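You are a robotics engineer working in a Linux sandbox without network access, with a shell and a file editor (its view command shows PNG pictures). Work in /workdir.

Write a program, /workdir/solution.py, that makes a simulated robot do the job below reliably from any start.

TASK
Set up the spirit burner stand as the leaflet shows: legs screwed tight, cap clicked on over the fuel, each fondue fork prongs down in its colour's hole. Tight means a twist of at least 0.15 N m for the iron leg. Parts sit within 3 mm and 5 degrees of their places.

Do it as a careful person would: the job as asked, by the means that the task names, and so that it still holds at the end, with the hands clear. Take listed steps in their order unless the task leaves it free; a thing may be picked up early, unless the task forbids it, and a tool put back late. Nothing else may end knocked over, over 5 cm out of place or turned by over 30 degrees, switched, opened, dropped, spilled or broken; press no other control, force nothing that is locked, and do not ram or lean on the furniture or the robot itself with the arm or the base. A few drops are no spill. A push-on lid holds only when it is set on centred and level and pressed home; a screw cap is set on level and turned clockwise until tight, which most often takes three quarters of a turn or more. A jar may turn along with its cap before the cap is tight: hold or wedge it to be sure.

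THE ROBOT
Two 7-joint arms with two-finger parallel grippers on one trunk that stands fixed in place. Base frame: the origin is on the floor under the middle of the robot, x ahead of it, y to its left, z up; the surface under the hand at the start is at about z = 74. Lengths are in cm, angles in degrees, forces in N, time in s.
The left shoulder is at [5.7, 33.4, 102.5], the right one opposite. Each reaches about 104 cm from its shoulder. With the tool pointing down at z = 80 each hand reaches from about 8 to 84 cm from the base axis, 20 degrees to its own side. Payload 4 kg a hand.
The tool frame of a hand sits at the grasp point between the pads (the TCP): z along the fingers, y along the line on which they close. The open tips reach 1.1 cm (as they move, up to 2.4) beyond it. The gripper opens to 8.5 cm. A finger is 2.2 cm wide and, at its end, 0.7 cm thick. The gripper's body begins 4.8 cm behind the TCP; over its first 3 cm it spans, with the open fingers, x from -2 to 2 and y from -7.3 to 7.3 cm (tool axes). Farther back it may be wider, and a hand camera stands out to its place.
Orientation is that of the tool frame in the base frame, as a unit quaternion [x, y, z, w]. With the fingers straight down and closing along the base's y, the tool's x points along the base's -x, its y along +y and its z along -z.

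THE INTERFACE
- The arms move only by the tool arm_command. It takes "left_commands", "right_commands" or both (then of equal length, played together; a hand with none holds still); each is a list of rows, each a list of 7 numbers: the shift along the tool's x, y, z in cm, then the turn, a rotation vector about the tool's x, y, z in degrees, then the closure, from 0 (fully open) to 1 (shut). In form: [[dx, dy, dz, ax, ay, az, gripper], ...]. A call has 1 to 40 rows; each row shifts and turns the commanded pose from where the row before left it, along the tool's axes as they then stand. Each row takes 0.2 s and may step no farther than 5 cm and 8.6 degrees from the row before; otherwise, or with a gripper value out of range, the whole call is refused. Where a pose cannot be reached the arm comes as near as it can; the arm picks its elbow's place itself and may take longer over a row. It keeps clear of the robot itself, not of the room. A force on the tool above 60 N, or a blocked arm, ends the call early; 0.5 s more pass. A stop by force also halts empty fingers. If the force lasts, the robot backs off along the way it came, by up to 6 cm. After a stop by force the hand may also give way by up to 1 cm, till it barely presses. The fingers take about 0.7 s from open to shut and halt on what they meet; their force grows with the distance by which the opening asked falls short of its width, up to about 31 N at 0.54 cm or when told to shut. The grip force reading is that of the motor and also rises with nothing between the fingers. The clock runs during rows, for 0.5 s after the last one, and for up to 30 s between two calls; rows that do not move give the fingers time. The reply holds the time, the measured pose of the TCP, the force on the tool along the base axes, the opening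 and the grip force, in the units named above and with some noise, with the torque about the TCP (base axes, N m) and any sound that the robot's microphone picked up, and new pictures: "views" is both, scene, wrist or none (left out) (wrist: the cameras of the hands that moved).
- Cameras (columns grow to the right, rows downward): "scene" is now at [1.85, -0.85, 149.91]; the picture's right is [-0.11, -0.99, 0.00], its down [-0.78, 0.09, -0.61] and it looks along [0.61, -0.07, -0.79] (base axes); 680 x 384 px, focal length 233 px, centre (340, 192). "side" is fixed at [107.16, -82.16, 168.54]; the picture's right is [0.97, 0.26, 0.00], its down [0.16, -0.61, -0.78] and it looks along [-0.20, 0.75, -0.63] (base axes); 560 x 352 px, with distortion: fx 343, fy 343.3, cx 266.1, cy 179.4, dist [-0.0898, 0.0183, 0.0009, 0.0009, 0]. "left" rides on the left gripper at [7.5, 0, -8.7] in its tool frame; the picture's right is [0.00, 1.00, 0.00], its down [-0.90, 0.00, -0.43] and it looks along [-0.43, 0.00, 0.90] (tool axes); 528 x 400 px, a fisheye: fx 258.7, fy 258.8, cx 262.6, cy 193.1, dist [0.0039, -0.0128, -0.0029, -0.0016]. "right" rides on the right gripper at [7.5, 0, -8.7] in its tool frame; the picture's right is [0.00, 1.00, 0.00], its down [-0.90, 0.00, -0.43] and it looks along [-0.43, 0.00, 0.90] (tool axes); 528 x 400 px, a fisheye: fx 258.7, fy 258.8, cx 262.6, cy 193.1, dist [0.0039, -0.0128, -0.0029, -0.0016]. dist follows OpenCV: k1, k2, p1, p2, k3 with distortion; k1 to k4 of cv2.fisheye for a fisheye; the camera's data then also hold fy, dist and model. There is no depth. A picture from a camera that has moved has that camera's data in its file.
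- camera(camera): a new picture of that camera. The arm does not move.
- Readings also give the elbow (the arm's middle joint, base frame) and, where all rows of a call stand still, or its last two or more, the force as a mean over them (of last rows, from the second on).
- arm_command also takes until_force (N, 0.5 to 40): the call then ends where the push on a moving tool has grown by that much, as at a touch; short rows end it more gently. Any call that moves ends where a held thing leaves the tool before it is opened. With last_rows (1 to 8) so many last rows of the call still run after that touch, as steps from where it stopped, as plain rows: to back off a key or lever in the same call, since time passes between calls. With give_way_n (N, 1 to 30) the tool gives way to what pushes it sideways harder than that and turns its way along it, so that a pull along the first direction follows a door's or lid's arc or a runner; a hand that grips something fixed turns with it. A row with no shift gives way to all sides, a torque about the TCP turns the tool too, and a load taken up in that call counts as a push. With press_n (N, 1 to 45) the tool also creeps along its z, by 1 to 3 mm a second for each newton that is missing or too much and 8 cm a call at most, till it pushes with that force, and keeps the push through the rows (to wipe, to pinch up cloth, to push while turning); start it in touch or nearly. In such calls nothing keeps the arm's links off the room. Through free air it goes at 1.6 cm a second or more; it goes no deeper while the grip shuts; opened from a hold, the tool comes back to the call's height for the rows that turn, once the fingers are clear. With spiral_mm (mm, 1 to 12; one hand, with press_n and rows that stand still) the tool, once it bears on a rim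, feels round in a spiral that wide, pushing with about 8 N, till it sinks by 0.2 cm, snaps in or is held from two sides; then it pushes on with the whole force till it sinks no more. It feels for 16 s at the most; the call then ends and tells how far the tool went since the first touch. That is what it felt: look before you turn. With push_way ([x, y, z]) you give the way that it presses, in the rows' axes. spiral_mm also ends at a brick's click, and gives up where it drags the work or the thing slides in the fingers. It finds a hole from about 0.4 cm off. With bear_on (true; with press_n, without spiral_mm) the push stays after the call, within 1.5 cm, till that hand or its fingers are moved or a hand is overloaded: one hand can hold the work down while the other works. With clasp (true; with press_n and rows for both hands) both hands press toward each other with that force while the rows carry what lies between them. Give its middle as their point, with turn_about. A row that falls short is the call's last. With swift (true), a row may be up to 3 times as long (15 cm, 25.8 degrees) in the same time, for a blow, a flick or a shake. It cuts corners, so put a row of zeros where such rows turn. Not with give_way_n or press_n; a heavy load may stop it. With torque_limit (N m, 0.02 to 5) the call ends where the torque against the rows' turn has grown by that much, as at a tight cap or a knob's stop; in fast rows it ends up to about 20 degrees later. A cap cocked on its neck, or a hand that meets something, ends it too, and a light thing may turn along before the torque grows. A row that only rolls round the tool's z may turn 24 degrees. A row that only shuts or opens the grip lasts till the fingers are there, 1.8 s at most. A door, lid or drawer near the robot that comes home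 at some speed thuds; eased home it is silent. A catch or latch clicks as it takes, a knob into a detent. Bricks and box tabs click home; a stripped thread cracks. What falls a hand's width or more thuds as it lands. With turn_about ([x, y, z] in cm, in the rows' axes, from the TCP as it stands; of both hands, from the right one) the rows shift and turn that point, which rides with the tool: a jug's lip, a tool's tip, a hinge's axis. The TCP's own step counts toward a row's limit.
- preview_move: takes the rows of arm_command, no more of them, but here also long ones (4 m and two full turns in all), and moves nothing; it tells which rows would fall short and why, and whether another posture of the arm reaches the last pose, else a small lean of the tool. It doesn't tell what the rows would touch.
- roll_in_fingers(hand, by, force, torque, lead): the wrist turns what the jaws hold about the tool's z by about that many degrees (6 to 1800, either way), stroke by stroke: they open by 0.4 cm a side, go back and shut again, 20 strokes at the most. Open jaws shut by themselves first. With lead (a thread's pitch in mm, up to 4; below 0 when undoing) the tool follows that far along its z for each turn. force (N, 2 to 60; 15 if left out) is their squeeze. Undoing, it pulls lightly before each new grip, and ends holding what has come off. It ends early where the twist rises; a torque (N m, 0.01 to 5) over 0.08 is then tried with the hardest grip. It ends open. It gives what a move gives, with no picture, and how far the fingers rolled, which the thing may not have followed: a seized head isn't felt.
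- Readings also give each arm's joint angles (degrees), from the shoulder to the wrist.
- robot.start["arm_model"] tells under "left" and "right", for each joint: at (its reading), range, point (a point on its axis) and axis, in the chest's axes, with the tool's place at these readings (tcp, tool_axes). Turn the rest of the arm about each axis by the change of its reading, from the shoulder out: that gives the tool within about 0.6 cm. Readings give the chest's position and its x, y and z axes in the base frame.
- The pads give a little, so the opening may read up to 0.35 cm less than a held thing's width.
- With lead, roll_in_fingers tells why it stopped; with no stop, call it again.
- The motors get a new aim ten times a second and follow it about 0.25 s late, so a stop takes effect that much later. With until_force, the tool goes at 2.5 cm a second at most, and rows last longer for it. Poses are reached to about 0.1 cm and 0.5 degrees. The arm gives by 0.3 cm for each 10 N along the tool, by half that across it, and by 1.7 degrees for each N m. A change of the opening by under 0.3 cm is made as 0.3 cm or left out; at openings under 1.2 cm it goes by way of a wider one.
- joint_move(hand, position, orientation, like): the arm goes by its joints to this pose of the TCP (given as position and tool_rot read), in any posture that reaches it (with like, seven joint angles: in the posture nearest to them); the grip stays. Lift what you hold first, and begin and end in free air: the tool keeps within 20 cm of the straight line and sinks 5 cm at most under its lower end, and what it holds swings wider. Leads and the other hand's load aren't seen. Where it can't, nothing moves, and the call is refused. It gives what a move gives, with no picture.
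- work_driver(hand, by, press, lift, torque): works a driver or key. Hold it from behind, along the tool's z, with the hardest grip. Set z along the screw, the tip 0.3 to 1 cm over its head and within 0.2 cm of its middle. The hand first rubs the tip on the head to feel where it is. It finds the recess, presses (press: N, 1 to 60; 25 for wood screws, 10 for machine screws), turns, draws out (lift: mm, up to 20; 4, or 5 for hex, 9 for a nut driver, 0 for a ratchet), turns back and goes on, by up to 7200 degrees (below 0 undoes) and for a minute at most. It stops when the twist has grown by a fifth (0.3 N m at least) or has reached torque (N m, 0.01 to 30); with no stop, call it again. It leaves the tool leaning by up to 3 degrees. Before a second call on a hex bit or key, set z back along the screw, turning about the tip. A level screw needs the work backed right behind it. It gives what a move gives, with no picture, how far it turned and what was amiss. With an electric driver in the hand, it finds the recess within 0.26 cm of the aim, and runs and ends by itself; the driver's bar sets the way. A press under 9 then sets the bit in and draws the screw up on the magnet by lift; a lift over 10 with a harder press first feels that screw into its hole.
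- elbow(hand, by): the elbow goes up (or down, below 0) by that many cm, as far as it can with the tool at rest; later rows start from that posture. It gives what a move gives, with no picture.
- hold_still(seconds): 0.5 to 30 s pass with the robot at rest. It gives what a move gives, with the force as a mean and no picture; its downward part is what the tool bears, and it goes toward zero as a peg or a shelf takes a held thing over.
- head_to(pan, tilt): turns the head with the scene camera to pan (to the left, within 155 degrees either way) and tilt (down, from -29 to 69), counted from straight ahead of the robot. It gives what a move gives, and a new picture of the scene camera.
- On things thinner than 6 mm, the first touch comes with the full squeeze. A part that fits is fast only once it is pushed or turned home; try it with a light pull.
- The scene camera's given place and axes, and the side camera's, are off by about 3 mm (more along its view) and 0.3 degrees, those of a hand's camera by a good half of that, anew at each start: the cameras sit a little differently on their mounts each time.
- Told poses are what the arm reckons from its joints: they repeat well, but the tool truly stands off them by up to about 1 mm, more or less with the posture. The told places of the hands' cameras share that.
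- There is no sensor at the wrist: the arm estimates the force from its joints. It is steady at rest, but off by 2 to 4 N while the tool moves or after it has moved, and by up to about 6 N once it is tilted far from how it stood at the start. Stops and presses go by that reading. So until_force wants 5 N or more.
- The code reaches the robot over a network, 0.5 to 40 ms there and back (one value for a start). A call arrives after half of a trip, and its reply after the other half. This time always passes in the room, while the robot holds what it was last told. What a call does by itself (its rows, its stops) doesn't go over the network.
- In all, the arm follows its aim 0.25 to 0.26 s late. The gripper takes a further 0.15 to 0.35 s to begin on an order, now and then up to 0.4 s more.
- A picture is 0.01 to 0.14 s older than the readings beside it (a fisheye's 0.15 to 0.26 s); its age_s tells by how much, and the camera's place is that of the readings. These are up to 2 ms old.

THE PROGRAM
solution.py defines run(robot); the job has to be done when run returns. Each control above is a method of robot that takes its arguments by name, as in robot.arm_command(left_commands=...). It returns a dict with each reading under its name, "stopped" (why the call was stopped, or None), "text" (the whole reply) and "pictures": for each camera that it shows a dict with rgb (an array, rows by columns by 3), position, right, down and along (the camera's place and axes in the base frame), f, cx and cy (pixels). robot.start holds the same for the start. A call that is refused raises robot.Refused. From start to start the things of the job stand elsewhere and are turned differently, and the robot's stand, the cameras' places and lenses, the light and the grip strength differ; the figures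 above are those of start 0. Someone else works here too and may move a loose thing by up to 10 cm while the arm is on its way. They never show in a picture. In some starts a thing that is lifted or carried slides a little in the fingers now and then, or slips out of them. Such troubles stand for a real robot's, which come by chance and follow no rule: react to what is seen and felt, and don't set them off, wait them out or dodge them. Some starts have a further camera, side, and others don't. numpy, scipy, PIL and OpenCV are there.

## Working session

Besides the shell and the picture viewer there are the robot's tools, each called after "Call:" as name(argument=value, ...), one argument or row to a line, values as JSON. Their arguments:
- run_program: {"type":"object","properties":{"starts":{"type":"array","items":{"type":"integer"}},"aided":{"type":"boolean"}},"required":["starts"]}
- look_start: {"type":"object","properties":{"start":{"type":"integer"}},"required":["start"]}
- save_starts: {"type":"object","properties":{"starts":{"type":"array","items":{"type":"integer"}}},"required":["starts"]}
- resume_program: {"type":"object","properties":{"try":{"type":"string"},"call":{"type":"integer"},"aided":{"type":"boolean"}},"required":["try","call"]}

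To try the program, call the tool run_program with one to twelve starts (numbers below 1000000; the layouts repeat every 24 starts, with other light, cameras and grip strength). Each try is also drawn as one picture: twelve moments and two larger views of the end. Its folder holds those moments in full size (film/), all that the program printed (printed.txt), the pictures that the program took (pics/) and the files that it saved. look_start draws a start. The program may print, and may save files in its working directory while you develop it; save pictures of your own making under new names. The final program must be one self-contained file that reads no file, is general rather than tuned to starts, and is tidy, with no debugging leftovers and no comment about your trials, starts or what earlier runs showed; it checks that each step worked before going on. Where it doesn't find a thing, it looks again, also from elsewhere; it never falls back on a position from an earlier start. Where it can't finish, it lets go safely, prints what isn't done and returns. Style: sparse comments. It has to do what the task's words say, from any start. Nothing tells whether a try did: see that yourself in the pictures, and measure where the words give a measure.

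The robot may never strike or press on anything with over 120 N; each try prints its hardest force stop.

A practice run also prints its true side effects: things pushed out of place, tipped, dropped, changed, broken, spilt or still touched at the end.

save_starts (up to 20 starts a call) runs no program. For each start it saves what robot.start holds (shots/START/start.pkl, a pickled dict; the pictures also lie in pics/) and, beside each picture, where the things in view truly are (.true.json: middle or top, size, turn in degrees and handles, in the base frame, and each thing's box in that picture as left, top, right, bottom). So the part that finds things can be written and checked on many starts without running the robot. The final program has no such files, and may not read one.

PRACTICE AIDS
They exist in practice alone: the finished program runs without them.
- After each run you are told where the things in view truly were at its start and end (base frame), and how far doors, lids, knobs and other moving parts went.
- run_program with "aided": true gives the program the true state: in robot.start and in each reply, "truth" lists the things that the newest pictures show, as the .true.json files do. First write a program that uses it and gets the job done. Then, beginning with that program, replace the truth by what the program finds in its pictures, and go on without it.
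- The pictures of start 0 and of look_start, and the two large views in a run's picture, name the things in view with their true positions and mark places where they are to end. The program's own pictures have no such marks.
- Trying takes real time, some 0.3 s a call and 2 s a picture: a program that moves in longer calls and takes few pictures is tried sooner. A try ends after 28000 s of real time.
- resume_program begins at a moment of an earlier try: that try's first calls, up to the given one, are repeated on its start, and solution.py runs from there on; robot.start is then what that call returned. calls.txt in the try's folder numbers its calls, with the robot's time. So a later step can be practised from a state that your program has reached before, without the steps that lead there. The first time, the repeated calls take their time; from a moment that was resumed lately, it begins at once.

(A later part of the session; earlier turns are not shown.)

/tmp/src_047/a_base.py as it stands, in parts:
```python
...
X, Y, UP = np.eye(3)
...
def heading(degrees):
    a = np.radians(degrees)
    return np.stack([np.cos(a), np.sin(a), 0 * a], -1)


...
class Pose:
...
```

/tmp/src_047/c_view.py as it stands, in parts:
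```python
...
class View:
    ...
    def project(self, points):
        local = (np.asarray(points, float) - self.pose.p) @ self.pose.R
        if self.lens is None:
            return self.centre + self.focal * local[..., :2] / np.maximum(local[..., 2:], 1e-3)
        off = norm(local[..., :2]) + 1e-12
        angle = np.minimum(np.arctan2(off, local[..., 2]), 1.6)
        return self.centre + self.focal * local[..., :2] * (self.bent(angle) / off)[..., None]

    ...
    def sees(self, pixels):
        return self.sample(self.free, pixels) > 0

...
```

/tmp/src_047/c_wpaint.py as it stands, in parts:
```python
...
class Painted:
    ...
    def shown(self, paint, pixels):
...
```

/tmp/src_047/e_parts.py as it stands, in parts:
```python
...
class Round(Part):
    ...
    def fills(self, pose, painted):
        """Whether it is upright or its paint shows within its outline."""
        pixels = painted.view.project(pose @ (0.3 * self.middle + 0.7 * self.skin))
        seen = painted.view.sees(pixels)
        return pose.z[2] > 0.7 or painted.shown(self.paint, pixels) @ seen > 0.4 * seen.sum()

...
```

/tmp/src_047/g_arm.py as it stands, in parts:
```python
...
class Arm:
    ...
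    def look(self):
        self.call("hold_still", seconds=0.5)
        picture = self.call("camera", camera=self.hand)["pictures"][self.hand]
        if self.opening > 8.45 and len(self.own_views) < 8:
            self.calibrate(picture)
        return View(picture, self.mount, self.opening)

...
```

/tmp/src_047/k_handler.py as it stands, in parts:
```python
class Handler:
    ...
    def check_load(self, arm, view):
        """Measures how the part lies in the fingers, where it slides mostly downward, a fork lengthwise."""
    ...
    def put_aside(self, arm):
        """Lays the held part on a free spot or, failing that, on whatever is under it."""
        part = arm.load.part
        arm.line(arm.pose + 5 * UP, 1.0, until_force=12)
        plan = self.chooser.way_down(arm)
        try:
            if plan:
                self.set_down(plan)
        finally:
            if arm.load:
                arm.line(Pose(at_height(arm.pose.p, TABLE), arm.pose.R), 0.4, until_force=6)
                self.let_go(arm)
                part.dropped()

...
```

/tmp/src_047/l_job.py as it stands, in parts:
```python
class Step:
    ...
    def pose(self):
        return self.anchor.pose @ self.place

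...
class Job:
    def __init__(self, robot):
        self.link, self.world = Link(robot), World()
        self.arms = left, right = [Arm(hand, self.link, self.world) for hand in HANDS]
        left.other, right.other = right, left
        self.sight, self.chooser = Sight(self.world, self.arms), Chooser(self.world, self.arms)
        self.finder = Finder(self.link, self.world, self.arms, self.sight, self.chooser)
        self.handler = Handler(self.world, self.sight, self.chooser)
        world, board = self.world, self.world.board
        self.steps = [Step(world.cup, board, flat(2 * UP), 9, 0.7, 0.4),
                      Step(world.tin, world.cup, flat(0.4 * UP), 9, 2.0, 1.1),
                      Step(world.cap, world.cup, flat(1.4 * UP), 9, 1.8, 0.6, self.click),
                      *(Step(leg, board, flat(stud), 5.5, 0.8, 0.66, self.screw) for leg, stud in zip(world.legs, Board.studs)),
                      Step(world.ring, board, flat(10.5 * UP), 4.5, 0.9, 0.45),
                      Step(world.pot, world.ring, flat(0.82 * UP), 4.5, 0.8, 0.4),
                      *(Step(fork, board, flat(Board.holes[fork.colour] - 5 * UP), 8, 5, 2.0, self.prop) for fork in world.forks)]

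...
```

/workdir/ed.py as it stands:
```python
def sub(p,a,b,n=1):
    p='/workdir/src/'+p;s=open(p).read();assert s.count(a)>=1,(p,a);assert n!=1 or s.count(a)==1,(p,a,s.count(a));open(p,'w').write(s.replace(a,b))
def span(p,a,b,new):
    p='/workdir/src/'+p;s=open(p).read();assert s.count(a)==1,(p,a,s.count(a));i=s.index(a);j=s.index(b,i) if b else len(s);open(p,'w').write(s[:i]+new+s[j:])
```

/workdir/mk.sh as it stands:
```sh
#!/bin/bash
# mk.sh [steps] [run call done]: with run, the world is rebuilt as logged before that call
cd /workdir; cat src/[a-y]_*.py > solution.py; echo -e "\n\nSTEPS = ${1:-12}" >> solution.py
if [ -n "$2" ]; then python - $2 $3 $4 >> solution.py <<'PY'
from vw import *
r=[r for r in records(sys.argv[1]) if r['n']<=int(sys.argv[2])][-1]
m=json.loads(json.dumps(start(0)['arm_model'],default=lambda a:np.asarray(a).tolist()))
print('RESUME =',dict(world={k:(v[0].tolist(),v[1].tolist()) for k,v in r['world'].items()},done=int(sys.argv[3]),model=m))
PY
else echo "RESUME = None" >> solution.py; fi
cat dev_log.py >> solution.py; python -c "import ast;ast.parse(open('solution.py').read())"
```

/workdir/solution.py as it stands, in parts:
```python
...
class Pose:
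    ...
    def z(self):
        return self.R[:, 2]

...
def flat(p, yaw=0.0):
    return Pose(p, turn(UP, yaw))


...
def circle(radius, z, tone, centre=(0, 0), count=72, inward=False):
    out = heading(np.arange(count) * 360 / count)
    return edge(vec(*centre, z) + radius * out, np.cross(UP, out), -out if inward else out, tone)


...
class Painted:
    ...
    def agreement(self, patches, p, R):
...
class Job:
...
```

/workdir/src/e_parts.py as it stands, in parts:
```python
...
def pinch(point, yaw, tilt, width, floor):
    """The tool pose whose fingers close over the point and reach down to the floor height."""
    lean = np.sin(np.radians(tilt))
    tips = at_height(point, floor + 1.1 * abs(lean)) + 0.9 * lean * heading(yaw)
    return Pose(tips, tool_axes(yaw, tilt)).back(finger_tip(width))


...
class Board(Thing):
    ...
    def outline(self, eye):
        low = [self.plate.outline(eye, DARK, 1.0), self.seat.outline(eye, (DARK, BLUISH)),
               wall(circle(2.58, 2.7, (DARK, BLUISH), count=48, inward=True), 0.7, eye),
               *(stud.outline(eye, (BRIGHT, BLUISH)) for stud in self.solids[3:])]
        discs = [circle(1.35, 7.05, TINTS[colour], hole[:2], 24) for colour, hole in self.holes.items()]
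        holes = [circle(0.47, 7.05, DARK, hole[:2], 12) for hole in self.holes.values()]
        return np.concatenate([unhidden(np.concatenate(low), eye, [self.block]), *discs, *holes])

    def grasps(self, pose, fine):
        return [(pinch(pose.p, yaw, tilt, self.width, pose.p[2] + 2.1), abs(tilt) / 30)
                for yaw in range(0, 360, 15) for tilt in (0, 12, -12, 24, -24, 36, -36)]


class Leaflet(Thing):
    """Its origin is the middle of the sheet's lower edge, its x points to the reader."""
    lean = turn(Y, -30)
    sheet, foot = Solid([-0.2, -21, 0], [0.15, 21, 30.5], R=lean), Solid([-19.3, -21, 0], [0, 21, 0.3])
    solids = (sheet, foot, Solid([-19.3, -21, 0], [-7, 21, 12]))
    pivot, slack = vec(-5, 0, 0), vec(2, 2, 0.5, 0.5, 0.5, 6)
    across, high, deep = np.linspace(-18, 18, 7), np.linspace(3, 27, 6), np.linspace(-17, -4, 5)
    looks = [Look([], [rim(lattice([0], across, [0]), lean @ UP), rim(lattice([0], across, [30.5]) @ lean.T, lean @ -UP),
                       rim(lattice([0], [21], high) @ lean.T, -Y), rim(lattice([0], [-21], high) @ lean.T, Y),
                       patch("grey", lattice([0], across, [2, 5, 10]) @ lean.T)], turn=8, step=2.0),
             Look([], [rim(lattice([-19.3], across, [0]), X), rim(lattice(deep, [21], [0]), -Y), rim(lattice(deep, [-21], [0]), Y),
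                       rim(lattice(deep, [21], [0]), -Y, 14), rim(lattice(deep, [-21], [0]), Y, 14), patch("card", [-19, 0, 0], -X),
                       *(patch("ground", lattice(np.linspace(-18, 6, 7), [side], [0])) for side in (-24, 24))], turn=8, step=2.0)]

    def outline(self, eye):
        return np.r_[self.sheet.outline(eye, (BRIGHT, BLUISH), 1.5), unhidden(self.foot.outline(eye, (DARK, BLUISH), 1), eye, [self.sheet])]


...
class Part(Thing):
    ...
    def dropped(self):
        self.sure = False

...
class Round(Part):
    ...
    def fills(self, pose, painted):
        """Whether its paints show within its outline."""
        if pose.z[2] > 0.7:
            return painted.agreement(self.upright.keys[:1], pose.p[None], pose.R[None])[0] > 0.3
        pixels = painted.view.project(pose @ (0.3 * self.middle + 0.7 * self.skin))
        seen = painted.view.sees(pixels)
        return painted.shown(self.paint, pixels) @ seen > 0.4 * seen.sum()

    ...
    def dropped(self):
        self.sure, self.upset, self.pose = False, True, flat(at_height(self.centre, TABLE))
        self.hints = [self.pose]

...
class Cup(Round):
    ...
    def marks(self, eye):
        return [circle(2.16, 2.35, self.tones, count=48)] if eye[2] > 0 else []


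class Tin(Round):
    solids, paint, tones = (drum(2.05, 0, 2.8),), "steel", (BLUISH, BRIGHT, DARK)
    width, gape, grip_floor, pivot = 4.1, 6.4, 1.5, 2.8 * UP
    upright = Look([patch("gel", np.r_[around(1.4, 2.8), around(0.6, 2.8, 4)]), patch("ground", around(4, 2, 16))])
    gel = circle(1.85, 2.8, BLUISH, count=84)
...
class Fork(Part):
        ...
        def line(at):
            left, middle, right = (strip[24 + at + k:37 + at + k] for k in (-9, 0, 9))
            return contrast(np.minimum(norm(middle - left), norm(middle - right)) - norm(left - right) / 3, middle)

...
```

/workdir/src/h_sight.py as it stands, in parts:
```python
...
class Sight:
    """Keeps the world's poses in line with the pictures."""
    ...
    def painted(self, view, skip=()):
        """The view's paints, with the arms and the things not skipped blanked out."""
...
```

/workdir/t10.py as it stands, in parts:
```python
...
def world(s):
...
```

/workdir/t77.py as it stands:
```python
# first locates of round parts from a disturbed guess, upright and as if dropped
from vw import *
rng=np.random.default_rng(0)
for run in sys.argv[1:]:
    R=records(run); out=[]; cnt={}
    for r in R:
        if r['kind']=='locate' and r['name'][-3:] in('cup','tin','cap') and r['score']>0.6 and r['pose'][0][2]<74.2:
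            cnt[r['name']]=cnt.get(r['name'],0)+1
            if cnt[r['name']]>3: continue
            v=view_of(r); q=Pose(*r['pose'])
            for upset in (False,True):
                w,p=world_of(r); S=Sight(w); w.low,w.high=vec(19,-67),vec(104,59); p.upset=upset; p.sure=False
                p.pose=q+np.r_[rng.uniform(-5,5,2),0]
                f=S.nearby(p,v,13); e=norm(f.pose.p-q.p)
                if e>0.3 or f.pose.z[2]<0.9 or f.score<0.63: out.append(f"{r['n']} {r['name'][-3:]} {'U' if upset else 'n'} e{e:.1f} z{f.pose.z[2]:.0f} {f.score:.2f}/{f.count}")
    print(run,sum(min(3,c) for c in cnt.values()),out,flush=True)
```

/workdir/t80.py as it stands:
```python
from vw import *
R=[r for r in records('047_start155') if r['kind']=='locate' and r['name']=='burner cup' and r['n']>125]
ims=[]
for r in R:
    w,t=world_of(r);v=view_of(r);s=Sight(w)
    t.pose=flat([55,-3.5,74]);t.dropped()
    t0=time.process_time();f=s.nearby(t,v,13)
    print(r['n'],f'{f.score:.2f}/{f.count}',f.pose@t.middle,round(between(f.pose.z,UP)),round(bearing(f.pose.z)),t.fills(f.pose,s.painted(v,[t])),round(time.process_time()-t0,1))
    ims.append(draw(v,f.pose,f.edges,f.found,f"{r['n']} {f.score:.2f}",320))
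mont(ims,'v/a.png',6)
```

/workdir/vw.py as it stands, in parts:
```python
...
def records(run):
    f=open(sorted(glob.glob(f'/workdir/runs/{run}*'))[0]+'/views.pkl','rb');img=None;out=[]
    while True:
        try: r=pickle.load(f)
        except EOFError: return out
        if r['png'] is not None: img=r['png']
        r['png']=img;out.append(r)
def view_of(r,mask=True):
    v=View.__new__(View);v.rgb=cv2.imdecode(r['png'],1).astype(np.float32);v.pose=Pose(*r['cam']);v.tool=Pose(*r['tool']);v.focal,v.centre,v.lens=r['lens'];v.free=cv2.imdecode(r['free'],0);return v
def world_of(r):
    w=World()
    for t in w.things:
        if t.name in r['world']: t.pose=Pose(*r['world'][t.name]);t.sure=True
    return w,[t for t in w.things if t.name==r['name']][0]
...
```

```bash
cd /workdir && cat > e1.py <<'E'
from ed import *
span('e_parts.py','''        return [(pinch(pose.p, yaw, tilt, self.width, pose.p[2] + 2.1), abs(tilt) / 30)''','\n\nclass Leaflet','''        """On the seat, which is so low that leaning fingers must bite with their lower corners."""
        return [(pinch(pose.p + (0.7 * np.sign(tilt) - tilt / 90) * heading(yaw), yaw, tilt, self.width, pose.p[2] + 2.1), abs(tilt) / 30)
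                for yaw in range(0, 360, 15) for tilt in (0, 12, -12, 24, -24, 36, -36)]
''')
sub('l_job.py','9, 1.8, 0.6, self.click','9, 1.8, 0.4, self.click')
sub('k_handler.py','''        arm.line(arm.pose + 5 * UP, 1.0, until_force=12)
''','''        arm.line(arm.pose + 5 * UP, 1.0, until_force=12)
        self.check_load(arm, arm.look())
''')
E
PYTHONPATH=. python e1.py; cat > t81.py <<'E'
from vw import *
res={}
def share(p,q,P):
    px=P.view.project(q@(0.3*p.middle+0.7*p.skin));seen=P.view.sees(px);return round(float(P.shown(p.paint,px)@seen/max(seen.sum(),1)),2)
for run in sys.argv[1:]:
    for r in records(run):
        if r['kind']=='locate' and r['name'][-3:] in('cup','tin','cap') and r['pose'][0][2]<76.2 and r['pose'][1][2,2]>0.9:
            w,p=world_of(r);S=Sight(w);v=view_of(r);q=Pose(*r['pose'])
            if r['score']>0.7 or run.endswith('155'): res.setdefault(r['name']+(' seat' if run.endswith('155') and r['n']>125 else ''),[]).append((share(p,q,S.painted(v,[p])),run[-3:],r['n']))
for k,v in res.items(): print(k,len(v),sorted(v)[:11])
E
python t81.py $(ls runs | grep -E "^047_start1|^03[89]")
```

```text
burner cap 71 [(0.0, '153', 158), (0.01, '153', 161), (0.02, 't35', 25), (0.03, '147', 152), (0.1, '147', 155), (0.14, '147', 149), (0.17, '147', 24), (0.19, '153', 67), (0.34, '153', 155), (0.49, 'rt3', 29), (0.55, 'rt3', 183)]
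burner cup 82 [(0.06, '155', 101), (0.19, 't16', 128), (0.31, '155', 78), (0.42, 't16', 125), (0.43, 't35', 99), (0.46, '155', 75), (0.48, '147', 71), (0.65, 't13', 63), (0.66, 't35', 96), (0.7, '147', 74), (0.7, '155', 39)]
fuel tin 64 [(0.07, '149', 228), (0.1, 't13', 77), (0.11, '145', 124), (0.11, '150', 181), (0.11, '150', 184), (0.11, '152', 123), (0.12, '150', 66), (0.14, '147', 40), (0.14, '155', 29), (0.15, '146', 122), (0.15, '148', 27)]
burner cup seat 11 [(0.0, '155', 133), (0.0, '155', 254), (0.0, '155', 258), (0.0, '155', 299), (0.0, '155', 330), (0.0, '155', 342), (0.0, '155', 371), (0.0, '155', 375), (0.01, '155', 282), (0.01, '155', 358), (0.11, '155', 287)]
```

```bash
cd /workdir && sed -i 's/^    px=P.view.*/    return round(float(P.agreement(p.upright.keys[:1],q.p[None],q.R[None])[0]),2)/' t81.py && python t81.py $(ls runs | grep -E "^047_start1|^037") | grep cup
```

```text
burner cup 117 [(0.38, '155', 101), (0.55, '147', 71), (0.62, '155', 75), (0.67, '155', 78), (0.68, '155', 39), (0.76, '133', 61), (0.76, '147', 74), (0.79, '146', 79), (0.79, '151', 259), (0.8, '151', 228), (0.81, '152', 85)]
burner cup seat 11 [(0.0, '155', 133), (0.0, '155', 254), (0.0, '155', 258), (0.0, '155', 282), (0.0, '155', 299), (0.0, '155', 342), (0.0, '155', 358), (0.0, '155', 371), (0.01, '155', 330), (0.01, '155', 375), (0.13, '155', 287)]
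```

```bash
cd /workdir && cat > e1.py <<'E'
from ed import *
sub('e_parts.py','''        """Whether its paints show within its outline."""
        if pose.z[2] > 0.7:
            return painted.agreement(self.upright.keys[:1], pose.p[None], pose.R[None])[0] > 0.3
''','''        """Whether it is upright or its paint shows within its outline."""
''')
sub('e_parts.py','return painted.shown(self.paint, pixels) @ seen > 0.4','return pose.z[2] > 0.7 or painted.shown(self.paint, pixels) @ seen > 0.4')
sub('e_parts.py','''        return [circle(2.16, 2.35, self.tones, count=48)] if eye[2] > 0 else []
''','''        return [circle(2.16, 2.35, self.tones, count=48)] if eye[2] > 0 else []

    def fills(self, pose, painted):
        """The empty seat has much the same outline."""
        copper = painted.agreement(self.upright.keys[:1], pose.p[None], pose.R[None])[0]
        return copper > 0.22 if pose.z[2] > 0.7 else super().fills(pose, painted)
''')
E
PYTHONPATH=. python e1.py; python t80.py | awk '{print $1,$2,$(NF-1)}' | tr '\n' ';'; echo; python t77.py 047_start147 047_start153 047_start155 037_start127; sed -n 120,123p runs/047_start155/calls.txt; ./mk.sh 3 047_start155 121 0; cat >> solution.py <<'E'

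_run=Job.run
def _again(self):
    self.world.cup.pose=flat([54.7,1.6,84]); self.world.cup.dropped()
    for a in self.arms: a.closure=0.0
    _run(self)
Job.run=_again
E
```

```text
133 0.95/146 True;137 0.98/145 True;140 0.94/144 True;254 0.99/146 True;258 0.91/147 True;268 0.99/145 True;272 0.96/140 True;282 0.95/146 True;287 0.65/137 False;299 0.92/146 True;303 0.95/144 True;312 0.94/146 True;318 0.87/146 True;330 0.86/146 True;342 0.93/147 True;346 0.95/145 True;358 0.88/147 True;362 0.97/146 True;371 0.98/146 True;375 0.97/146 True;
047_start147 9 []
047_start153 9 []
047_start155 5 []
037_start127 9 []
120 156.6 s camera
121 157.5 s joint_move
122 158.9 s joint_move
123 161.4 s arm_command
```

Call:
resume_program(
  try="047_start155",
  call=123,
  aided=true,
)

```text
start 155: the program ran to its end; ended at 349 s after 145 calls; force stops 0; side effects: none; picture: runs/050_start155/film.png
truly, at the start (base frame, cm): fondue board middle [52.0, 9.5, 77.5], turned 162.0 degrees; burner cup middle [84.1, -13.0, 75.2], turned -133.0 degrees; fuel tin middle [49.1, -28.7, 75.4], turned -110.0 degrees; pot ring middle [47.5, 41.4, 74.7], turned -53.0 degrees; small caquelon middle [80.3, 59.3, 77.4], turned 114.0 degrees; red dipping fork middle [66.2, -7.6, 76.1], turned -90.0 degrees; yellow dipping fork middle [66.1, -11.8, 76.1], turned -90.0 degrees; green dipping fork middle [66.1, -16.0, 76.1], turned -90.0 degrees; blue dipping fork middle [66.1, -20.2, 76.1], turned -90.0 degrees; iron leg middle [66.3, 40.7, 75.3], turned 81.0 degrees; iron leg middle [76.4, 24.2, 75.3], turned -157.0 degrees; iron leg middle [82.8, 40.9, 75.3], turned 155.0 degrees; burner cap middle [68.0, -33.1, 75.1], turned -137.0 degrees; fork rest middle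 [64.1, -13.8, 75.0], turned -90.0 degrees
truly, at the end (base frame, cm): fondue board middle [52.0, 9.5, 77.5], turned 162.0 degrees; burner cup middle [55.6, 8.4, 77.2], turned -52.0 degrees; fuel tin middle [55.6, 8.5, 77.8], turned -84.0 degrees; pot ring middle [47.5, 41.4, 74.7], turned -53.0 degrees; small caquelon middle [80.3, 59.3, 77.4], turned 114.0 degrees; red dipping fork middle [66.2, -7.6, 76.1], turned -90.0 degrees; yellow dipping fork middle [66.1, -11.8, 76.1], turned -90.0 degrees; green dipping fork middle [66.1, -16.0, 76.1], turned -90.0 degrees; blue dipping fork middle [66.1, -20.2, 76.1], turned -90.0 degrees; iron leg middle [66.3, 40.7, 75.3], turned 81.0 degrees; iron leg middle [76.4, 24.2, 75.3], turned -157.0 degrees; iron leg middle [82.8, 40.9, 75.3], turned 155.0 degrees; burner cap middle [55.6, 8.4, 78.5], turned -95.0 degrees
end 349 s, cpu 12 s, calls 145
```

```bash
cd /workdir && grep -E "locate burner cup|grasp|!!|DONE" runs/050_start155/log.txt | head -14 | cut -c1-140; ./mk.sh 12; rm -rf /tmp/src_051; cp -r src /tmp/src_051; df -h /workdir | tail -1
```

```text
[188s c20]   locate burner cup True 0.99/145 at [53.96 -3.25 76.94] by [-0.79 -4.85  0.94] 35.0deg
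[188s c20] grasp burner cup left cost 4.3 tilt 35 to [55.53  8.36 76.  ]
[201s c25]   locate burner cup True 0.92/143 at [53.93 -3.22 77.02] by [-0.02  0.03  0.08] 1.0deg
[207s c28]   locate burner cup True 0.93/144 at [53.92 -3.24 77.04] by [-0.02 -0.02  0.02] 0.3deg
[212s c31]   locate burner cup True 0.95/143 at [53.95 -3.22 77.02] by [ 0.03  0.02 -0.01] 0.1deg
[217s c36]   grasped 4.96
[239s c57]   locate burner cup True 0.93/117 at [55.56  8.4  78.  ] by [0.   0.04 0.  ] 0.0deg
[239s c57] DONE burner cup [-0.  0.  2.] -150.0 lean 0.0
[249s c62] grasp fuel tin right cost 4.2 tilt 0 to [55.56  8.36 76.4 ]
[266s c78]   grasped 4.07
[290s c99] DONE fuel tin [0.  0.  2.4] -135.0 lean 0.0
[298s c104] grasp burner cap right cost 3.0 tilt 0 to [55.51  8.32 77.4 ]
[316s c120]   grasped 5.73
[342s c142] DONE burner cap [-0.   0.   3.4] -120.0 lean 0.0
/dev/vda        252G   15G   67G  18% /
```

Call:
run_program(
  starts=[156,157,158,159,160,161,162,163,164,165,166,167],
)

```text
start 156: the program ran to its end; ended at 1623 s after 904 calls; force stops 0; side effects: none; picture: runs/051_start156/film.png
truly, at the start (base frame, cm): fondue board middle [61.3, 0.3, 77.5], turned 173.0 degrees; burner cup middle [48.8, 16.6, 75.2], turned -164.0 degrees; fuel tin middle [49.1, 25.7, 75.4], turned 101.0 degrees; pot ring middle [64.5, -40.7, 74.7], turned 89.0 degrees; small caquelon middle [37.6, -41.1, 77.4], turned 103.0 degrees; red dipping fork middle [70.6, 21.6, 76.1], turned 84.0 degrees; yellow dipping fork middle [71.1, 25.7, 76.1], turned 84.0 degrees; green dipping fork middle [71.6, 29.9, 76.1], turned 84.0 degrees; blue dipping fork middle [72.0, 34.1, 76.1], turned 84.0 degrees; iron leg middle [89.7, -21.4, 75.3], turned -4.0 degrees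; iron leg middle [72.9, -20.8, 75.3], turned 138.0 degrees; iron leg middle [54.8, -17.5, 75.3], turned -105.0 degrees; burner cap middle [37.9, 24.9, 75.1], turned -122.0 degrees; leaflet middle [31.1, -4.5, 87.3], turned 90.0 degrees
truly, at the end (base frame, cm): fondue board middle [57.7, 1.7, 77.5], turned 172.0 degrees; burner cup middle [61.5, 1.2, 77.2], turned -173.0 degrees; fuel tin middle [61.5, 1.1, 77.8], turned 95.0 degrees; pot ring middle [61.4, 1.1, 85.3], turned 172.0 degrees; small caquelon middle [63.9, 3.4, 88.9], turned 42.0 degrees; red dipping fork middle [47.5, 8.7, 87.0], turned -37.0 degrees; yellow dipping fork middle [47.7, 5.5, 87.0], turned 127.0 degrees; green dipping fork middle [47.1, 1.7, 87.0], turned 142.0 degrees; blue dipping fork middle [46.6, -2.4, 87.0], turned 127.0 degrees; iron leg middle [56.4, 5.1, 80.7], turned -38.0 degrees; iron leg middle [67.3, 3.6, 80.7], turned -20.0 degrees; iron leg middle [60.5, -5.2, 80.7], turned -76.0 degrees; burner cap middle [61.5, 1.2, 78.5], turned -146.0 degrees
end 1623 s, cpu 63 s, calls 904

start 157: the program ran to its end; ended at 1705 s after 969 calls; force stops 0; side effects: none; picture: runs/051_start157/film.png
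truly, at the start (base frame, cm): fondue board middle [62.5, -0.9, 77.5], turned 87.0 degrees; burner cup middle [41.2, 29.8, 75.2], turned 167.0 degrees; fuel tin middle [75.5, 40.8, 75.4], turned -117.0 degrees; pot ring middle [79.4, -40.5, 74.7], turned -67.0 degrees; small caquelon middle [41.5, -39.5, 77.4], turned 84.0 degrees; red dipping fork middle [68.3, 17.7, 76.1], turned 89.0 degrees; yellow dipping fork middle [68.4, 21.9, 76.1], turned 89.0 degrees; green dipping fork middle [68.4, 26.1, 76.1], turned 89.0 degrees; blue dipping fork middle [68.5, 30.3, 76.1], turned 89.0 degrees; iron leg middle [85.6, -4.8, 75.3], turned -52.0 degrees; iron leg middle [75.2, -24.1, 75.3], turned -134.0 degrees; iron leg middle [56.9, -24.0, 75.3], turned -12.0 degrees; burner cap middle [46.2, -2.2, 75.1], turned -125.0 degrees; leaflet middle [31.1, -4.5, 87.3], turned 90.0 degrees
truly, at the end (base frame, cm): fondue board middle [62.5, -1.0, 77.5], turned 87.0 degrees; burner cup middle [62.4, -4.8, 77.2], turned 151.0 degrees; fuel tin middle [62.4, -4.9, 77.8], turned -155.0 degrees; pot ring middle [62.2, -4.7, 85.3], turned -34.0 degrees; small caquelon middle [64.9, -7.1, 88.9], turned -45.0 degrees; red dipping fork middle [69.4, 8.7, 87.0], turned 11.0 degrees; yellow dipping fork middle [65.7, 9.8, 87.0], turned 116.0 degrees; green dipping fork middle [61.8, 10.1, 87.0], turned 117.0 degrees; blue dipping fork middle [57.6, 10.6, 87.0], turned 132.0 degrees; iron leg middle [65.2, -10.5, 80.7], turned -101.0 degrees; iron leg middle [55.9, -4.4, 80.7], turned -58.0 degrees; iron leg middle [65.8, 0.6, 80.7], turned 171.0 degrees; burner cap middle [62.4, -4.8, 78.5], turned -146.0 degrees
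797 s: the leg 3 has moved
918 s: the leg 3 slipped out of the fingers
end 1705 s, cpu 54 s, calls 969

start 158: the program ran to its end; ended at 1443 s after 809 calls; force stops 0; side effects: none; picture: runs/051_start158/film.png
truly, at the start (base frame, cm): fondue board middle [52.4, 1.9, 77.5], turned -82.0 degrees; burner cup middle [74.9, -7.6, 75.2], turned -117.0 degrees; fuel tin middle [71.6, -20.1, 75.4], turned -73.0 degrees; pot ring middle [47.4, 36.9, 74.7], turned -154.0 degrees; small caquelon middle [83.0, 41.2, 77.4], turned -87.0 degrees; red dipping fork middle [55.6, -18.4, 76.1], turned -99.0 degrees; yellow dipping fork middle [55.0, -22.6, 76.1], turned -99.0 degrees; green dipping fork middle [54.3, -26.7, 76.1], turned -99.0 degrees; blue dipping fork middle [53.7, -30.9, 76.1], turned -99.0 degrees; iron leg middle [39.2, 21.9, 75.3], turned -29.0 degrees; iron leg middle [67.9, 13.9, 75.3], turned -102.0 degrees; iron leg middle [70.5, 3.4, 75.3], turned 25.0 degrees; burner cap middle [79.6, -33.4, 75.1], turned -138.0 degrees; fork rest middle [52.7, -24.3, 75.0], turned -99.0 degrees
truly, at the end (base frame, cm): fondue board middle [52.3, 2.0, 77.5], turned -82.0 degrees; burner cup middle [51.8, 5.8, 77.2], turned -47.0 degrees; fuel tin middle [51.8, 5.7, 77.8], turned -36.0 degrees; pot ring middle [51.8, 5.7, 85.3], turned -82.0 degrees; small caquelon middle [49.1, 7.9, 88.9], turned 140.0 degrees; red dipping fork middle [48.4, -9.7, 87.0], turned 68.0 degrees; yellow dipping fork middle [51.4, -9.5, 87.0], turned -38.0 degrees; green dipping fork middle [55.6, -9.0, 87.0], turned -22.0 degrees; blue dipping fork middle [59.5, -8.4, 87.0], turned -22.0 degrees; iron leg middle [47.9, 10.7, 80.7], turned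 59.0 degrees; iron leg middle [58.1, 6.6, 80.7], turned 171.0 degrees; iron leg middle [49.4, -0.2, 80.7], turned 67.0 degrees; burner cap middle [51.8, 5.8, 78.5], turned -40.0 degrees
793 s: the leg 3 slipped out of the fingers
end 1443 s, cpu 37 s, calls 809

start 159: the program ran to its end; ended at 1382 s after 780 calls; force stops 0; side effects: none; picture: runs/051_start159/film.png
truly, at the start (base frame, cm): fondue board middle [45.9, 2.6, 77.5], turned -60.0 degrees; burner cup middle [66.1, -11.6, 75.2], turned -178.0 degrees; fuel tin middle [74.9, -32.2, 75.4], turned -68.0 degrees; pot ring middle [48.4, 41.8, 74.7], turned 84.0 degrees; small caquelon middle [77.1, 43.2, 77.4], turned -70.0 degrees; red dipping fork middle [60.6, -19.5, 76.1], turned -98.0 degrees; yellow dipping fork middle [59.9, -23.6, 76.1], turned -98.0 degrees; green dipping fork middle [59.3, -27.8, 76.1], turned -98.0 degrees; blue dipping fork middle [58.7, -32.0, 76.1], turned -98.0 degrees; iron leg middle [79.1, 21.6, 75.3], turned 84.0 degrees; iron leg middle [38.8, 25.7, 75.3], turned -100.0 degrees; iron leg middle [49.1, 26.2, 75.3], turned 164.0 degrees; burner cap middle [53.4, -40.4, 75.1], turned 176.0 degrees; fork rest middle [57.7, -25.4, 75.0], turned -98.0 degrees
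truly, at the end (base frame, cm): fondue board middle [45.8, 2.6, 77.5], turned -60.0 degrees; burner cup middle [43.9, 5.9, 77.2], turned -143.0 degrees; fuel tin middle [43.8, 5.8, 77.8], turned -29.0 degrees; pot ring middle [44.0, 5.8, 85.3], turned 60.0 degrees; small caquelon middle [40.3, 6.4, 88.9], turned 170.0 degrees; red dipping fork middle [45.7, -10.2, 87.0], turned -30.0 degrees; yellow dipping fork middle [49.1, -8.2, 87.0], turned -30.0 degrees; green dipping fork middle [52.6, -6.2, 87.0], turned -30.0 degrees; blue dipping fork middle [56.2, -4.3, 87.0], turned -15.0 degrees; iron leg middle [38.4, 9.0, 80.7], turned 80.0 degrees; iron leg middle [49.5, 9.1, 80.7], turned -159.0 degrees; iron leg middle [44.0, -0.5, 80.7], turned 157.0 degrees; burner cap middle [43.9, 5.9, 78.5], turned 112.0 degrees
233 s: the cap does not click
end 1382 s, cpu 32 s, calls 780

start 160: the program ran to its end; ended at 1433 s after 799 calls; force stops 0; side effects: none; picture: runs/051_start160/film.png
truly, at the start (base frame, cm): fondue board middle [53.1, 0.7, 77.5], turned 97.0 degrees; burner cup middle [70.5, -10.2, 75.2], turned -39.0 degrees; fuel tin middle [83.6, -29.1, 75.4], turned -75.0 degrees; pot ring middle [45.7, 43.9, 74.7], turned 41.0 degrees; small caquelon middle [80.5, 40.0, 77.4], turned 173.0 degrees; red dipping fork middle [58.8, -19.0, 76.1], turned -86.0 degrees; yellow dipping fork middle [59.1, -23.2, 76.1], turned -86.0 degrees; green dipping fork middle [59.4, -27.4, 76.1], turned -86.0 degrees; blue dipping fork middle [59.6, -31.5, 76.1], turned -86.0 degrees; iron leg middle [57.0, 21.2, 75.3], turned 59.0 degrees; iron leg middle [71.3, 5.6, 75.3], turned 168.0 degrees; iron leg middle [39.0, 22.0, 75.3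], turned 129.0 degrees; burner cap middle [77.9, -42.5, 75.1], turned 26.0 degrees; fork rest middle [57.2, -25.4, 75.0], turned -86.0 degrees
truly, at the end (base frame, cm): fondue board middle [53.1, 0.6, 77.5], turned 97.0 degrees; fuel tin middle [53.4, -3.0, 77.8], turned 35.0 degrees; pot ring middle [53.4, -3.1, 85.3], turned 96.0 degrees; small caquelon middle [56.4, -4.9, 88.9], turned -34.0 degrees; red dipping fork middle [58.3, 12.4, 87.0], turned 127.0 degrees; yellow dipping fork middle [54.4, 11.9, 87.0], turned 127.0 degrees; green dipping fork middle [50.4, 11.5, 87.0], turned 127.0 degrees; blue dipping fork middle [46.3, 11.0, 87.0], turned 127.0 degrees; iron leg middle [56.0, 2.8, 80.7], turned 50.0 degrees; iron leg middle [57.3, -8.2, 80.7], turned 69.0 degrees; iron leg middle [47.1, -3.8, 80.7], turned 51.0 degrees; burner cap middle [53.5, -3.0, 78.5], turned 120.0 degrees
738 s: the leg 3 has moved
end 1433 s, cpu 36 s, calls 799

start 161: the program ran to its end; ended at 1680 s after 953 calls; force stops 0; side effects: none; picture: runs/051_start161/film.png
truly, at the start (base frame, cm): fondue board middle [64.5, -9.2, 77.5], turned 90.0 degrees; burner cup middle [52.2, 36.8, 75.2], turned -118.0 degrees; fuel tin middle [70.1, 33.5, 75.4], turned 107.0 degrees; pot ring middle [65.3, -33.2, 74.7], turned -177.0 degrees; small caquelon middle [48.9, -40.1, 77.4], turned -90.0 degrees; red dipping fork middle [69.0, 12.9, 76.1], turned 87.0 degrees; yellow dipping fork middle [69.2, 17.1, 76.1], turned 87.0 degrees; green dipping fork middle [69.4, 21.3, 76.1], turned 87.0 degrees; blue dipping fork middle [69.6, 25.5, 76.1], turned 87.0 degrees; iron leg middle [81.3, 3.4, 75.3], turned 74.0 degrees; iron leg middle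 [83.3, -26.5, 75.3], turned -59.0 degrees; iron leg middle [50.0, -12.6, 75.3], turned 78.0 degrees; burner cap middle [29.6, 22.8, 75.1], turned -19.0 degrees; leaflet middle [35.7, -3.9, 87.3], turned 87.0 degrees; fork rest middle [71.3, 19.1, 75.0], turned 87.0 degrees
truly, at the end (base frame, cm): fondue board middle [64.3, -9.4, 77.5], turned 89.0 degrees; burner cup middle [64.3, -13.2, 77.2], turned 107.0 degrees; fuel tin middle [64.3, -13.3, 77.8], turned 122.0 degrees; pot ring middle [64.2, -13.2, 85.3], turned -151.0 degrees; small caquelon middle [67.0, -15.3, 88.9], turned -41.0 degrees; red dipping fork middle [70.7, 0.6, 87.0], turned 14.0 degrees; yellow dipping fork middle [67.0, 1.0, 87.0], turned 59.0 degrees; green dipping fork middle [63.2, 1.1, 87.0], turned 59.0 degrees; blue dipping fork middle [58.5, 0.8, 87.0], turned -1.0 degrees; iron leg middle [67.4, -18.7, 80.7], turned 26.0 degrees; iron leg middle [67.6, -7.6, 80.7], turned 18.0 degrees; iron leg middle [57.9, -13.0, 80.7], turned 79.0 degrees; burner cap middle [64.3, -13.2, 78.5], turned -36.0 degrees
581 s: the leg 2 met something on the way down
the leg 2 slipped out of the fingers
end 1680 s, cpu 50 s, calls 953

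start 162: the program ran to its end; ended at 1442 s after 831 calls; force stops 0; side effects: none; picture: runs/051_start162/film.png
truly, at the start (base frame, cm): fondue board middle [53.8, -2.4, 77.5], turned 128.0 degrees; burner cup middle [74.8, -45.2, 75.2], turned -95.0 degrees; fuel tin middle [87.6, -35.7, 75.4], turned -123.0 degrees; pot ring middle [57.3, 39.5, 74.7], turned 27.0 degrees; small caquelon middle [83.0, 40.4, 77.4], turned -19.0 degrees; red dipping fork middle [65.8, -23.1, 76.1], turned -89.0 degrees; yellow dipping fork middle [65.9, -27.3, 76.1], turned -89.0 degrees; green dipping fork middle [66.0, -31.5, 76.1], turned -89.0 degrees; blue dipping fork middle [66.0, -35.7, 76.1], turned -89.0 degrees; iron leg middle [76.3, 17.4, 75.3], turned 109.0 degrees; iron leg middle [61.0, 18.9, 75.3], turned -168.0 degrees; iron leg middle [76.8, -4.0, 75.3], turned 35.0 degrees; burner cap middle [63.3, -43.5, 75.1], turned 65.0 degrees; fork rest middle [63.9, -29.4, 75.0], turned -89.0 degrees
truly, at the end (base frame, cm): fondue board middle [53.8, -2.5, 77.5], turned 128.0 degrees; burner cup middle [56.0, -5.4, 77.2], turned -40.0 degrees; fuel tin middle [56.0, -5.3, 77.8], turned -129.0 degrees; pot ring middle [56.1, -5.4, 85.3], turned -111.0 degrees; small caquelon middle [59.6, -5.7, 88.9], turned -2.0 degrees; red dipping fork middle [51.6, 9.0, 87.0], turned -22.0 degrees; yellow dipping fork middle [49.5, 7.2, 87.0], turned 98.0 degrees; green dipping fork middle [45.8, 5.1, 87.0], turned 158.0 degrees; blue dipping fork middle [42.2, 3.3, 86.9], turned -173.0 degrees; iron leg middle [55.2, 0.9, 80.7], turned 87.0 degrees; iron leg middle [62.0, -7.9, 80.7], turned 178.0 degrees; iron leg middle [51.0, -9.4, 80.7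], turned 61.0 degrees; burner cap middle [56.0, -5.4, 78.5], turned 104.0 degrees
151 s: the fuel tin is not where it was
end 1442 s, cpu 39 s, calls 831

start 163: the program ran to its end; ended at 1621 s after 902 calls; force stops 0; side effects: none; picture: runs/051_start163/film.png
truly, at the start (base frame, cm): fondue board middle [61.6, -3.3, 77.5], turned 39.0 degrees; burner cup middle [48.4, 19.5, 75.2], turned -145.0 degrees; fuel tin middle [48.0, 30.5, 75.4], turned 8.0 degrees; pot ring middle [76.7, -44.7, 74.7], turned -46.0 degrees; small caquelon middle [50.1, -41.6, 77.4], turned 81.0 degrees; red dipping fork middle [67.3, 21.4, 76.1], turned 78.0 degrees; yellow dipping fork middle [68.2, 25.5, 76.1], turned 78.0 degrees; green dipping fork middle [69.0, 29.6, 76.1], turned 78.0 degrees; blue dipping fork middle [69.8, 33.7, 76.1], turned 78.0 degrees; iron leg middle [84.1, -10.3, 75.3], turned 33.0 degrees; iron leg middle [69.6, -25.3, 75.3], turned -44.0 degrees; iron leg middle [51.4, -23.6, 78.7], turned 77.0 degrees; burner cap middle [38.4, 26.8, 75.1], turned -165.0 degrees; leaflet middle [33.2, -3.5, 87.3], turned 91.0 degrees
truly, at the end (base frame, cm): fondue board middle [61.5, -3.3, 77.5], turned 38.0 degrees; burner cup middle [58.7, -5.6, 77.2], turned -150.0 degrees; fuel tin middle [58.7, -5.6, 77.8], turned -10.0 degrees; pot ring middle [58.7, -5.7, 85.3], turned 38.0 degrees; small caquelon middle [58.5, -9.1, 88.9], turned -91.0 degrees; red dipping fork middle [73.8, -1.9, 87.0], turned 9.0 degrees; yellow dipping fork middle [71.3, 1.2, 87.0], turned 9.0 degrees; green dipping fork middle [68.8, 4.4, 87.0], turned 8.0 degrees; blue dipping fork middle [66.4, 7.4, 87.0], turned 8.0 degrees; iron leg middle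 [54.6, -0.6, 80.7], turned 89.0 degrees; iron leg middle [56.2, -11.6, 80.7], turned 88.0 degrees; iron leg middle [64.9, -4.7, 80.7], turned 86.0 degrees; burner cap middle [58.7, -5.6, 78.5], turned 159.0 degrees
end 1621 s, cpu 42 s, calls 902

start 164: the program ran to its end; ended at 1586 s after 874 calls; force stops 0; side effects: none; picture: runs/051_start164/film.png
truly, at the start (base frame, cm): fondue board middle [53.6, -7.4, 77.5], turned -41.0 degrees; burner cup middle [73.7, -49.6, 75.2], turned -74.0 degrees; fuel tin middle [71.9, -42.0, 75.4], turned 114.0 degrees; pot ring middle [61.5, 35.0, 74.7], turned -112.0 degrees; small caquelon middle [85.5, 29.9, 77.4], turned 86.0 degrees; red dipping fork middle [55.1, -29.1, 76.1], turned -89.0 degrees; yellow dipping fork middle [55.1, -33.3, 76.1], turned -89.0 degrees; green dipping fork middle [55.2, -37.5, 76.1], turned -89.0 degrees; blue dipping fork middle [55.2, -41.7, 76.1], turned -89.0 degrees; iron leg middle [56.6, 17.3, 75.3], turned 142.0 degrees; iron leg middle [42.7, 20.1, 75.3], turned 105.0 degrees; iron leg middle [69.6, 19.7, 75.3], turned 162.0 degrees; burner cap middle [75.9, -31.6, 75.1], turned -129.0 degrees; fork rest middle [53.2, -35.4, 75.0], turned -89.0 degrees
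truly, at the end (base frame, cm): fondue board middle [53.6, -7.3, 77.5], turned -42.0 degrees; burner cup middle [50.7, -4.8, 77.2], turned -22.0 degrees; fuel tin middle [50.6, -4.8, 77.8], turned 148.0 degrees; pot ring middle [50.7, -4.8, 85.3], turned -162.0 degrees; small caquelon middle [47.3, -5.2, 88.9], turned -172.0 degrees; red dipping fork middle [58.3, -18.9, 87.0], turned 94.0 degrees; yellow dipping fork middle [60.1, -16.7, 87.0], turned -11.0 degrees; green dipping fork middle [63.4, -13.3, 87.0], turned 49.0 degrees; blue dipping fork middle [66.2, -10.2, 87.0], turned 64.0 degrees; iron leg middle [44.5, -3.6, 80.7], turned 68.0 degrees; iron leg middle [55.0, 0.0, 80.7], turned 81.0 degrees; iron leg middle [52.8, -10.9, 80.7], turned 82.0 degrees; burner cap middle [50.7, -4.8, 78.5], turned -100.0 degrees; fork rest middle [53.9, -35.3, 75.0], turned -90.0 degrees
1387 s: the fingers met something at the blue fork
end 1586 s, cpu 102 s, calls 873

start 165: the program ran to its end; ended at 1562 s after 821 calls; force stops 0; side effects: none; picture: runs/051_start165/film.png
truly, at the start (base frame, cm): fondue board middle [54.8, -5.7, 77.5], turned 172.0 degrees; burner cup middle [81.1, -11.9, 75.2], turned 136.0 degrees; fuel tin middle [83.7, -32.5, 75.4], turned -163.0 degrees; pot ring middle [54.0, 41.5, 74.7], turned -31.0 degrees; small caquelon middle [83.2, 36.3, 77.4], turned -102.0 degrees; red dipping fork middle [68.2, -22.9, 76.1], turned -90.0 degrees; yellow dipping fork middle [68.2, -27.1, 76.1], turned -90.0 degrees; green dipping fork middle [68.2, -31.3, 76.1], turned -90.0 degrees; blue dipping fork middle [68.2, -35.5, 76.1], turned -90.0 degrees; iron leg middle [62.0, 17.1, 75.3], turned 161.0 degrees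; iron leg middle [44.9, 16.7, 75.3], turned 170.0 degrees; iron leg middle [75.2, 14.3, 75.3], turned -107.0 degrees; burner cap middle [60.3, -46.5, 75.1], turned -41.0 degrees; fork rest middle [66.2, -29.2, 75.0], turned -90.0 degrees
truly, at the end (base frame, cm): fondue board middle [54.5, -5.3, 77.5], turned 173.0 degrees; burner cup middle [58.3, -5.8, 77.2], turned -125.0 degrees; fuel tin middle [58.3, -5.6, 77.8], turned -52.0 degrees; pot ring middle [58.3, -5.8, 85.3], turned 54.0 degrees; small caquelon middle [60.7, -3.3, 88.9], turned 44.0 degrees; red dipping fork middle [44.9, 2.2, 87.0], turned 128.0 degrees; yellow dipping fork middle [44.4, -1.8, 87.0], turned 129.0 degrees; green dipping fork middle [44.2, -5.9, 87.0], turned 113.0 degrees; blue dipping fork middle [42.8, -9.3, 87.0], turned -157.0 degrees; iron leg middle [64.1, -3.2, 80.7], turned 173.0 degrees; iron leg middle [57.5, -12.1, 80.7], turned 165.0 degrees; iron leg middle [53.1, -1.9, 80.7], turned 2.0 degrees; burner cap middle [58.3, -5.8, 78.5], turned -3.0 degrees
749 s: the leg 3 has moved
end 1562 s, cpu 37 s, calls 821

start 166: the program ran to its end; ended at 1364 s after 725 calls; force stops 0; side effects: none; picture: runs/051_start166/film.png
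truly, at the start (base frame, cm): fondue board middle [59.9, 4.0, 77.5], turned 89.0 degrees; burner cup middle [76.8, 17.6, 75.2], turned -137.0 degrees; fuel tin middle [76.6, -3.9, 75.4], turned 41.0 degrees; pot ring middle [61.4, 38.8, 74.7], turned -86.0 degrees; small caquelon middle [85.4, 44.6, 77.4], turned 123.0 degrees; red dipping fork middle [54.3, -19.4, 76.1], turned -112.0 degrees; yellow dipping fork middle [52.7, -23.3, 76.1], turned -112.0 degrees; green dipping fork middle [51.1, -27.1, 76.1], turned -112.0 degrees; blue dipping fork middle [49.5, -31.0, 76.1], turned -112.0 degrees; iron leg middle [38.0, 19.5, 75.3], turned -150.0 degrees; iron leg middle [65.4, 24.0, 75.3], turned 173.0 degrees; iron leg middle [42.3, 7.9, 75.3], turned 116.0 degrees; burner cap middle [75.4, -38.4, 75.1], turned -9.0 degrees; fork rest middle [50.0, -24.4, 75.0], turned -112.0 degrees
truly, at the end (base frame, cm): fondue board middle [59.9, 3.9, 77.5], turned 89.0 degrees; burner cup middle [59.9, 0.2, 77.2], turned 175.0 degrees; fuel tin middle [59.8, 0.3, 77.8], turned 99.0 degrees; pot ring middle [59.8, 0.2, 85.3], turned -151.0 degrees; small caquelon middle [62.4, -2.1, 88.9], turned -41.0 degrees; red dipping fork middle [66.7, 14.8, 87.0], turned 119.0 degrees; yellow dipping fork middle [62.7, 14.9, 87.0], turned 119.0 degrees; green dipping fork middle [58.5, 15.4, 87.0], turned 133.0 degrees; blue dipping fork middle [54.6, 15.3, 87.0], turned 134.0 degrees; iron leg middle [53.4, 0.3, 80.7], turned 73.0 degrees; iron leg middle [63.1, 5.7, 80.7], turned 143.0 degrees; iron leg middle [62.9, -5.4, 80.7], turned 135.0 degrees; burner cap middle [59.9, 0.2, 78.5], turned 34.0 degrees
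end 1364 s, cpu 41 s, calls 725

start 167: the program ran to its end; ended at 1507 s after 817 calls; force stops 0; side effects: none; picture: runs/051_start167/film.png
truly, at the start (base frame, cm): fondue board middle [61.6, 0.2, 77.5], turned -93.0 degrees; burner cup middle [90.8, -27.5, 75.2], turned -111.0 degrees; fuel tin middle [78.9, 3.8, 75.4], turned -11.0 degrees; pot ring middle [54.9, 41.3, 74.7], turned 47.0 degrees; small caquelon middle [80.9, 43.4, 77.4], turned -50.0 degrees; red dipping fork middle [64.8, -20.8, 76.1], turned -84.0 degrees; yellow dipping fork middle [65.2, -24.9, 76.1], turned -84.0 degrees; green dipping fork middle [65.6, -29.1, 76.1], turned -84.0 degrees; blue dipping fork middle [66.0, -33.3, 76.1], turned -84.0 degrees; iron leg middle [75.6, 19.5, 75.3], turned 86.0 degrees; iron leg middle [61.0, 25.3, 75.3], turned 159.0 degrees; iron leg middle [47.1, -1.2, 75.3], turned 98.0 degrees; burner cap middle [58.5, -43.6, 75.1], turned -58.0 degrees; fork rest middle [63.4, -27.2, 75.0], turned -84.0 degrees
truly, at the end (base frame, cm): fondue board middle [61.5, 0.0, 77.5], turned -93.0 degrees; burner cup middle [61.8, 3.8, 77.2], turned -37.0 degrees; fuel tin middle [61.8, 3.9, 77.8], turned 49.0 degrees; pot ring middle [61.7, 3.7, 85.3], turned -93.0 degrees; small caquelon middle [59.1, 6.1, 88.9], turned 137.0 degrees; red dipping fork middle [55.6, -10.2, 87.0], turned 118.0 degrees; yellow dipping fork middle [59.1, -10.0, 87.0], turned 178.0 degrees; green dipping fork middle [62.8, -11.5, 87.0], turned -18.0 degrees; blue dipping fork middle [66.8, -10.2, 87.0], turned -167.0 degrees; iron leg middle [58.8, 9.4, 80.7], turned 88.0 degrees; iron leg middle [68.1, 3.4, 80.7], turned 89.0 degrees; iron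 leg middle [58.3, -1.6, 80.7], turned 78.0 degrees; burner cap middle [61.8, 3.8, 78.5], turned -15.0 degrees
112 s: the burner cup is not where it was
end 1507 s, cpu 46 s, calls 817
```

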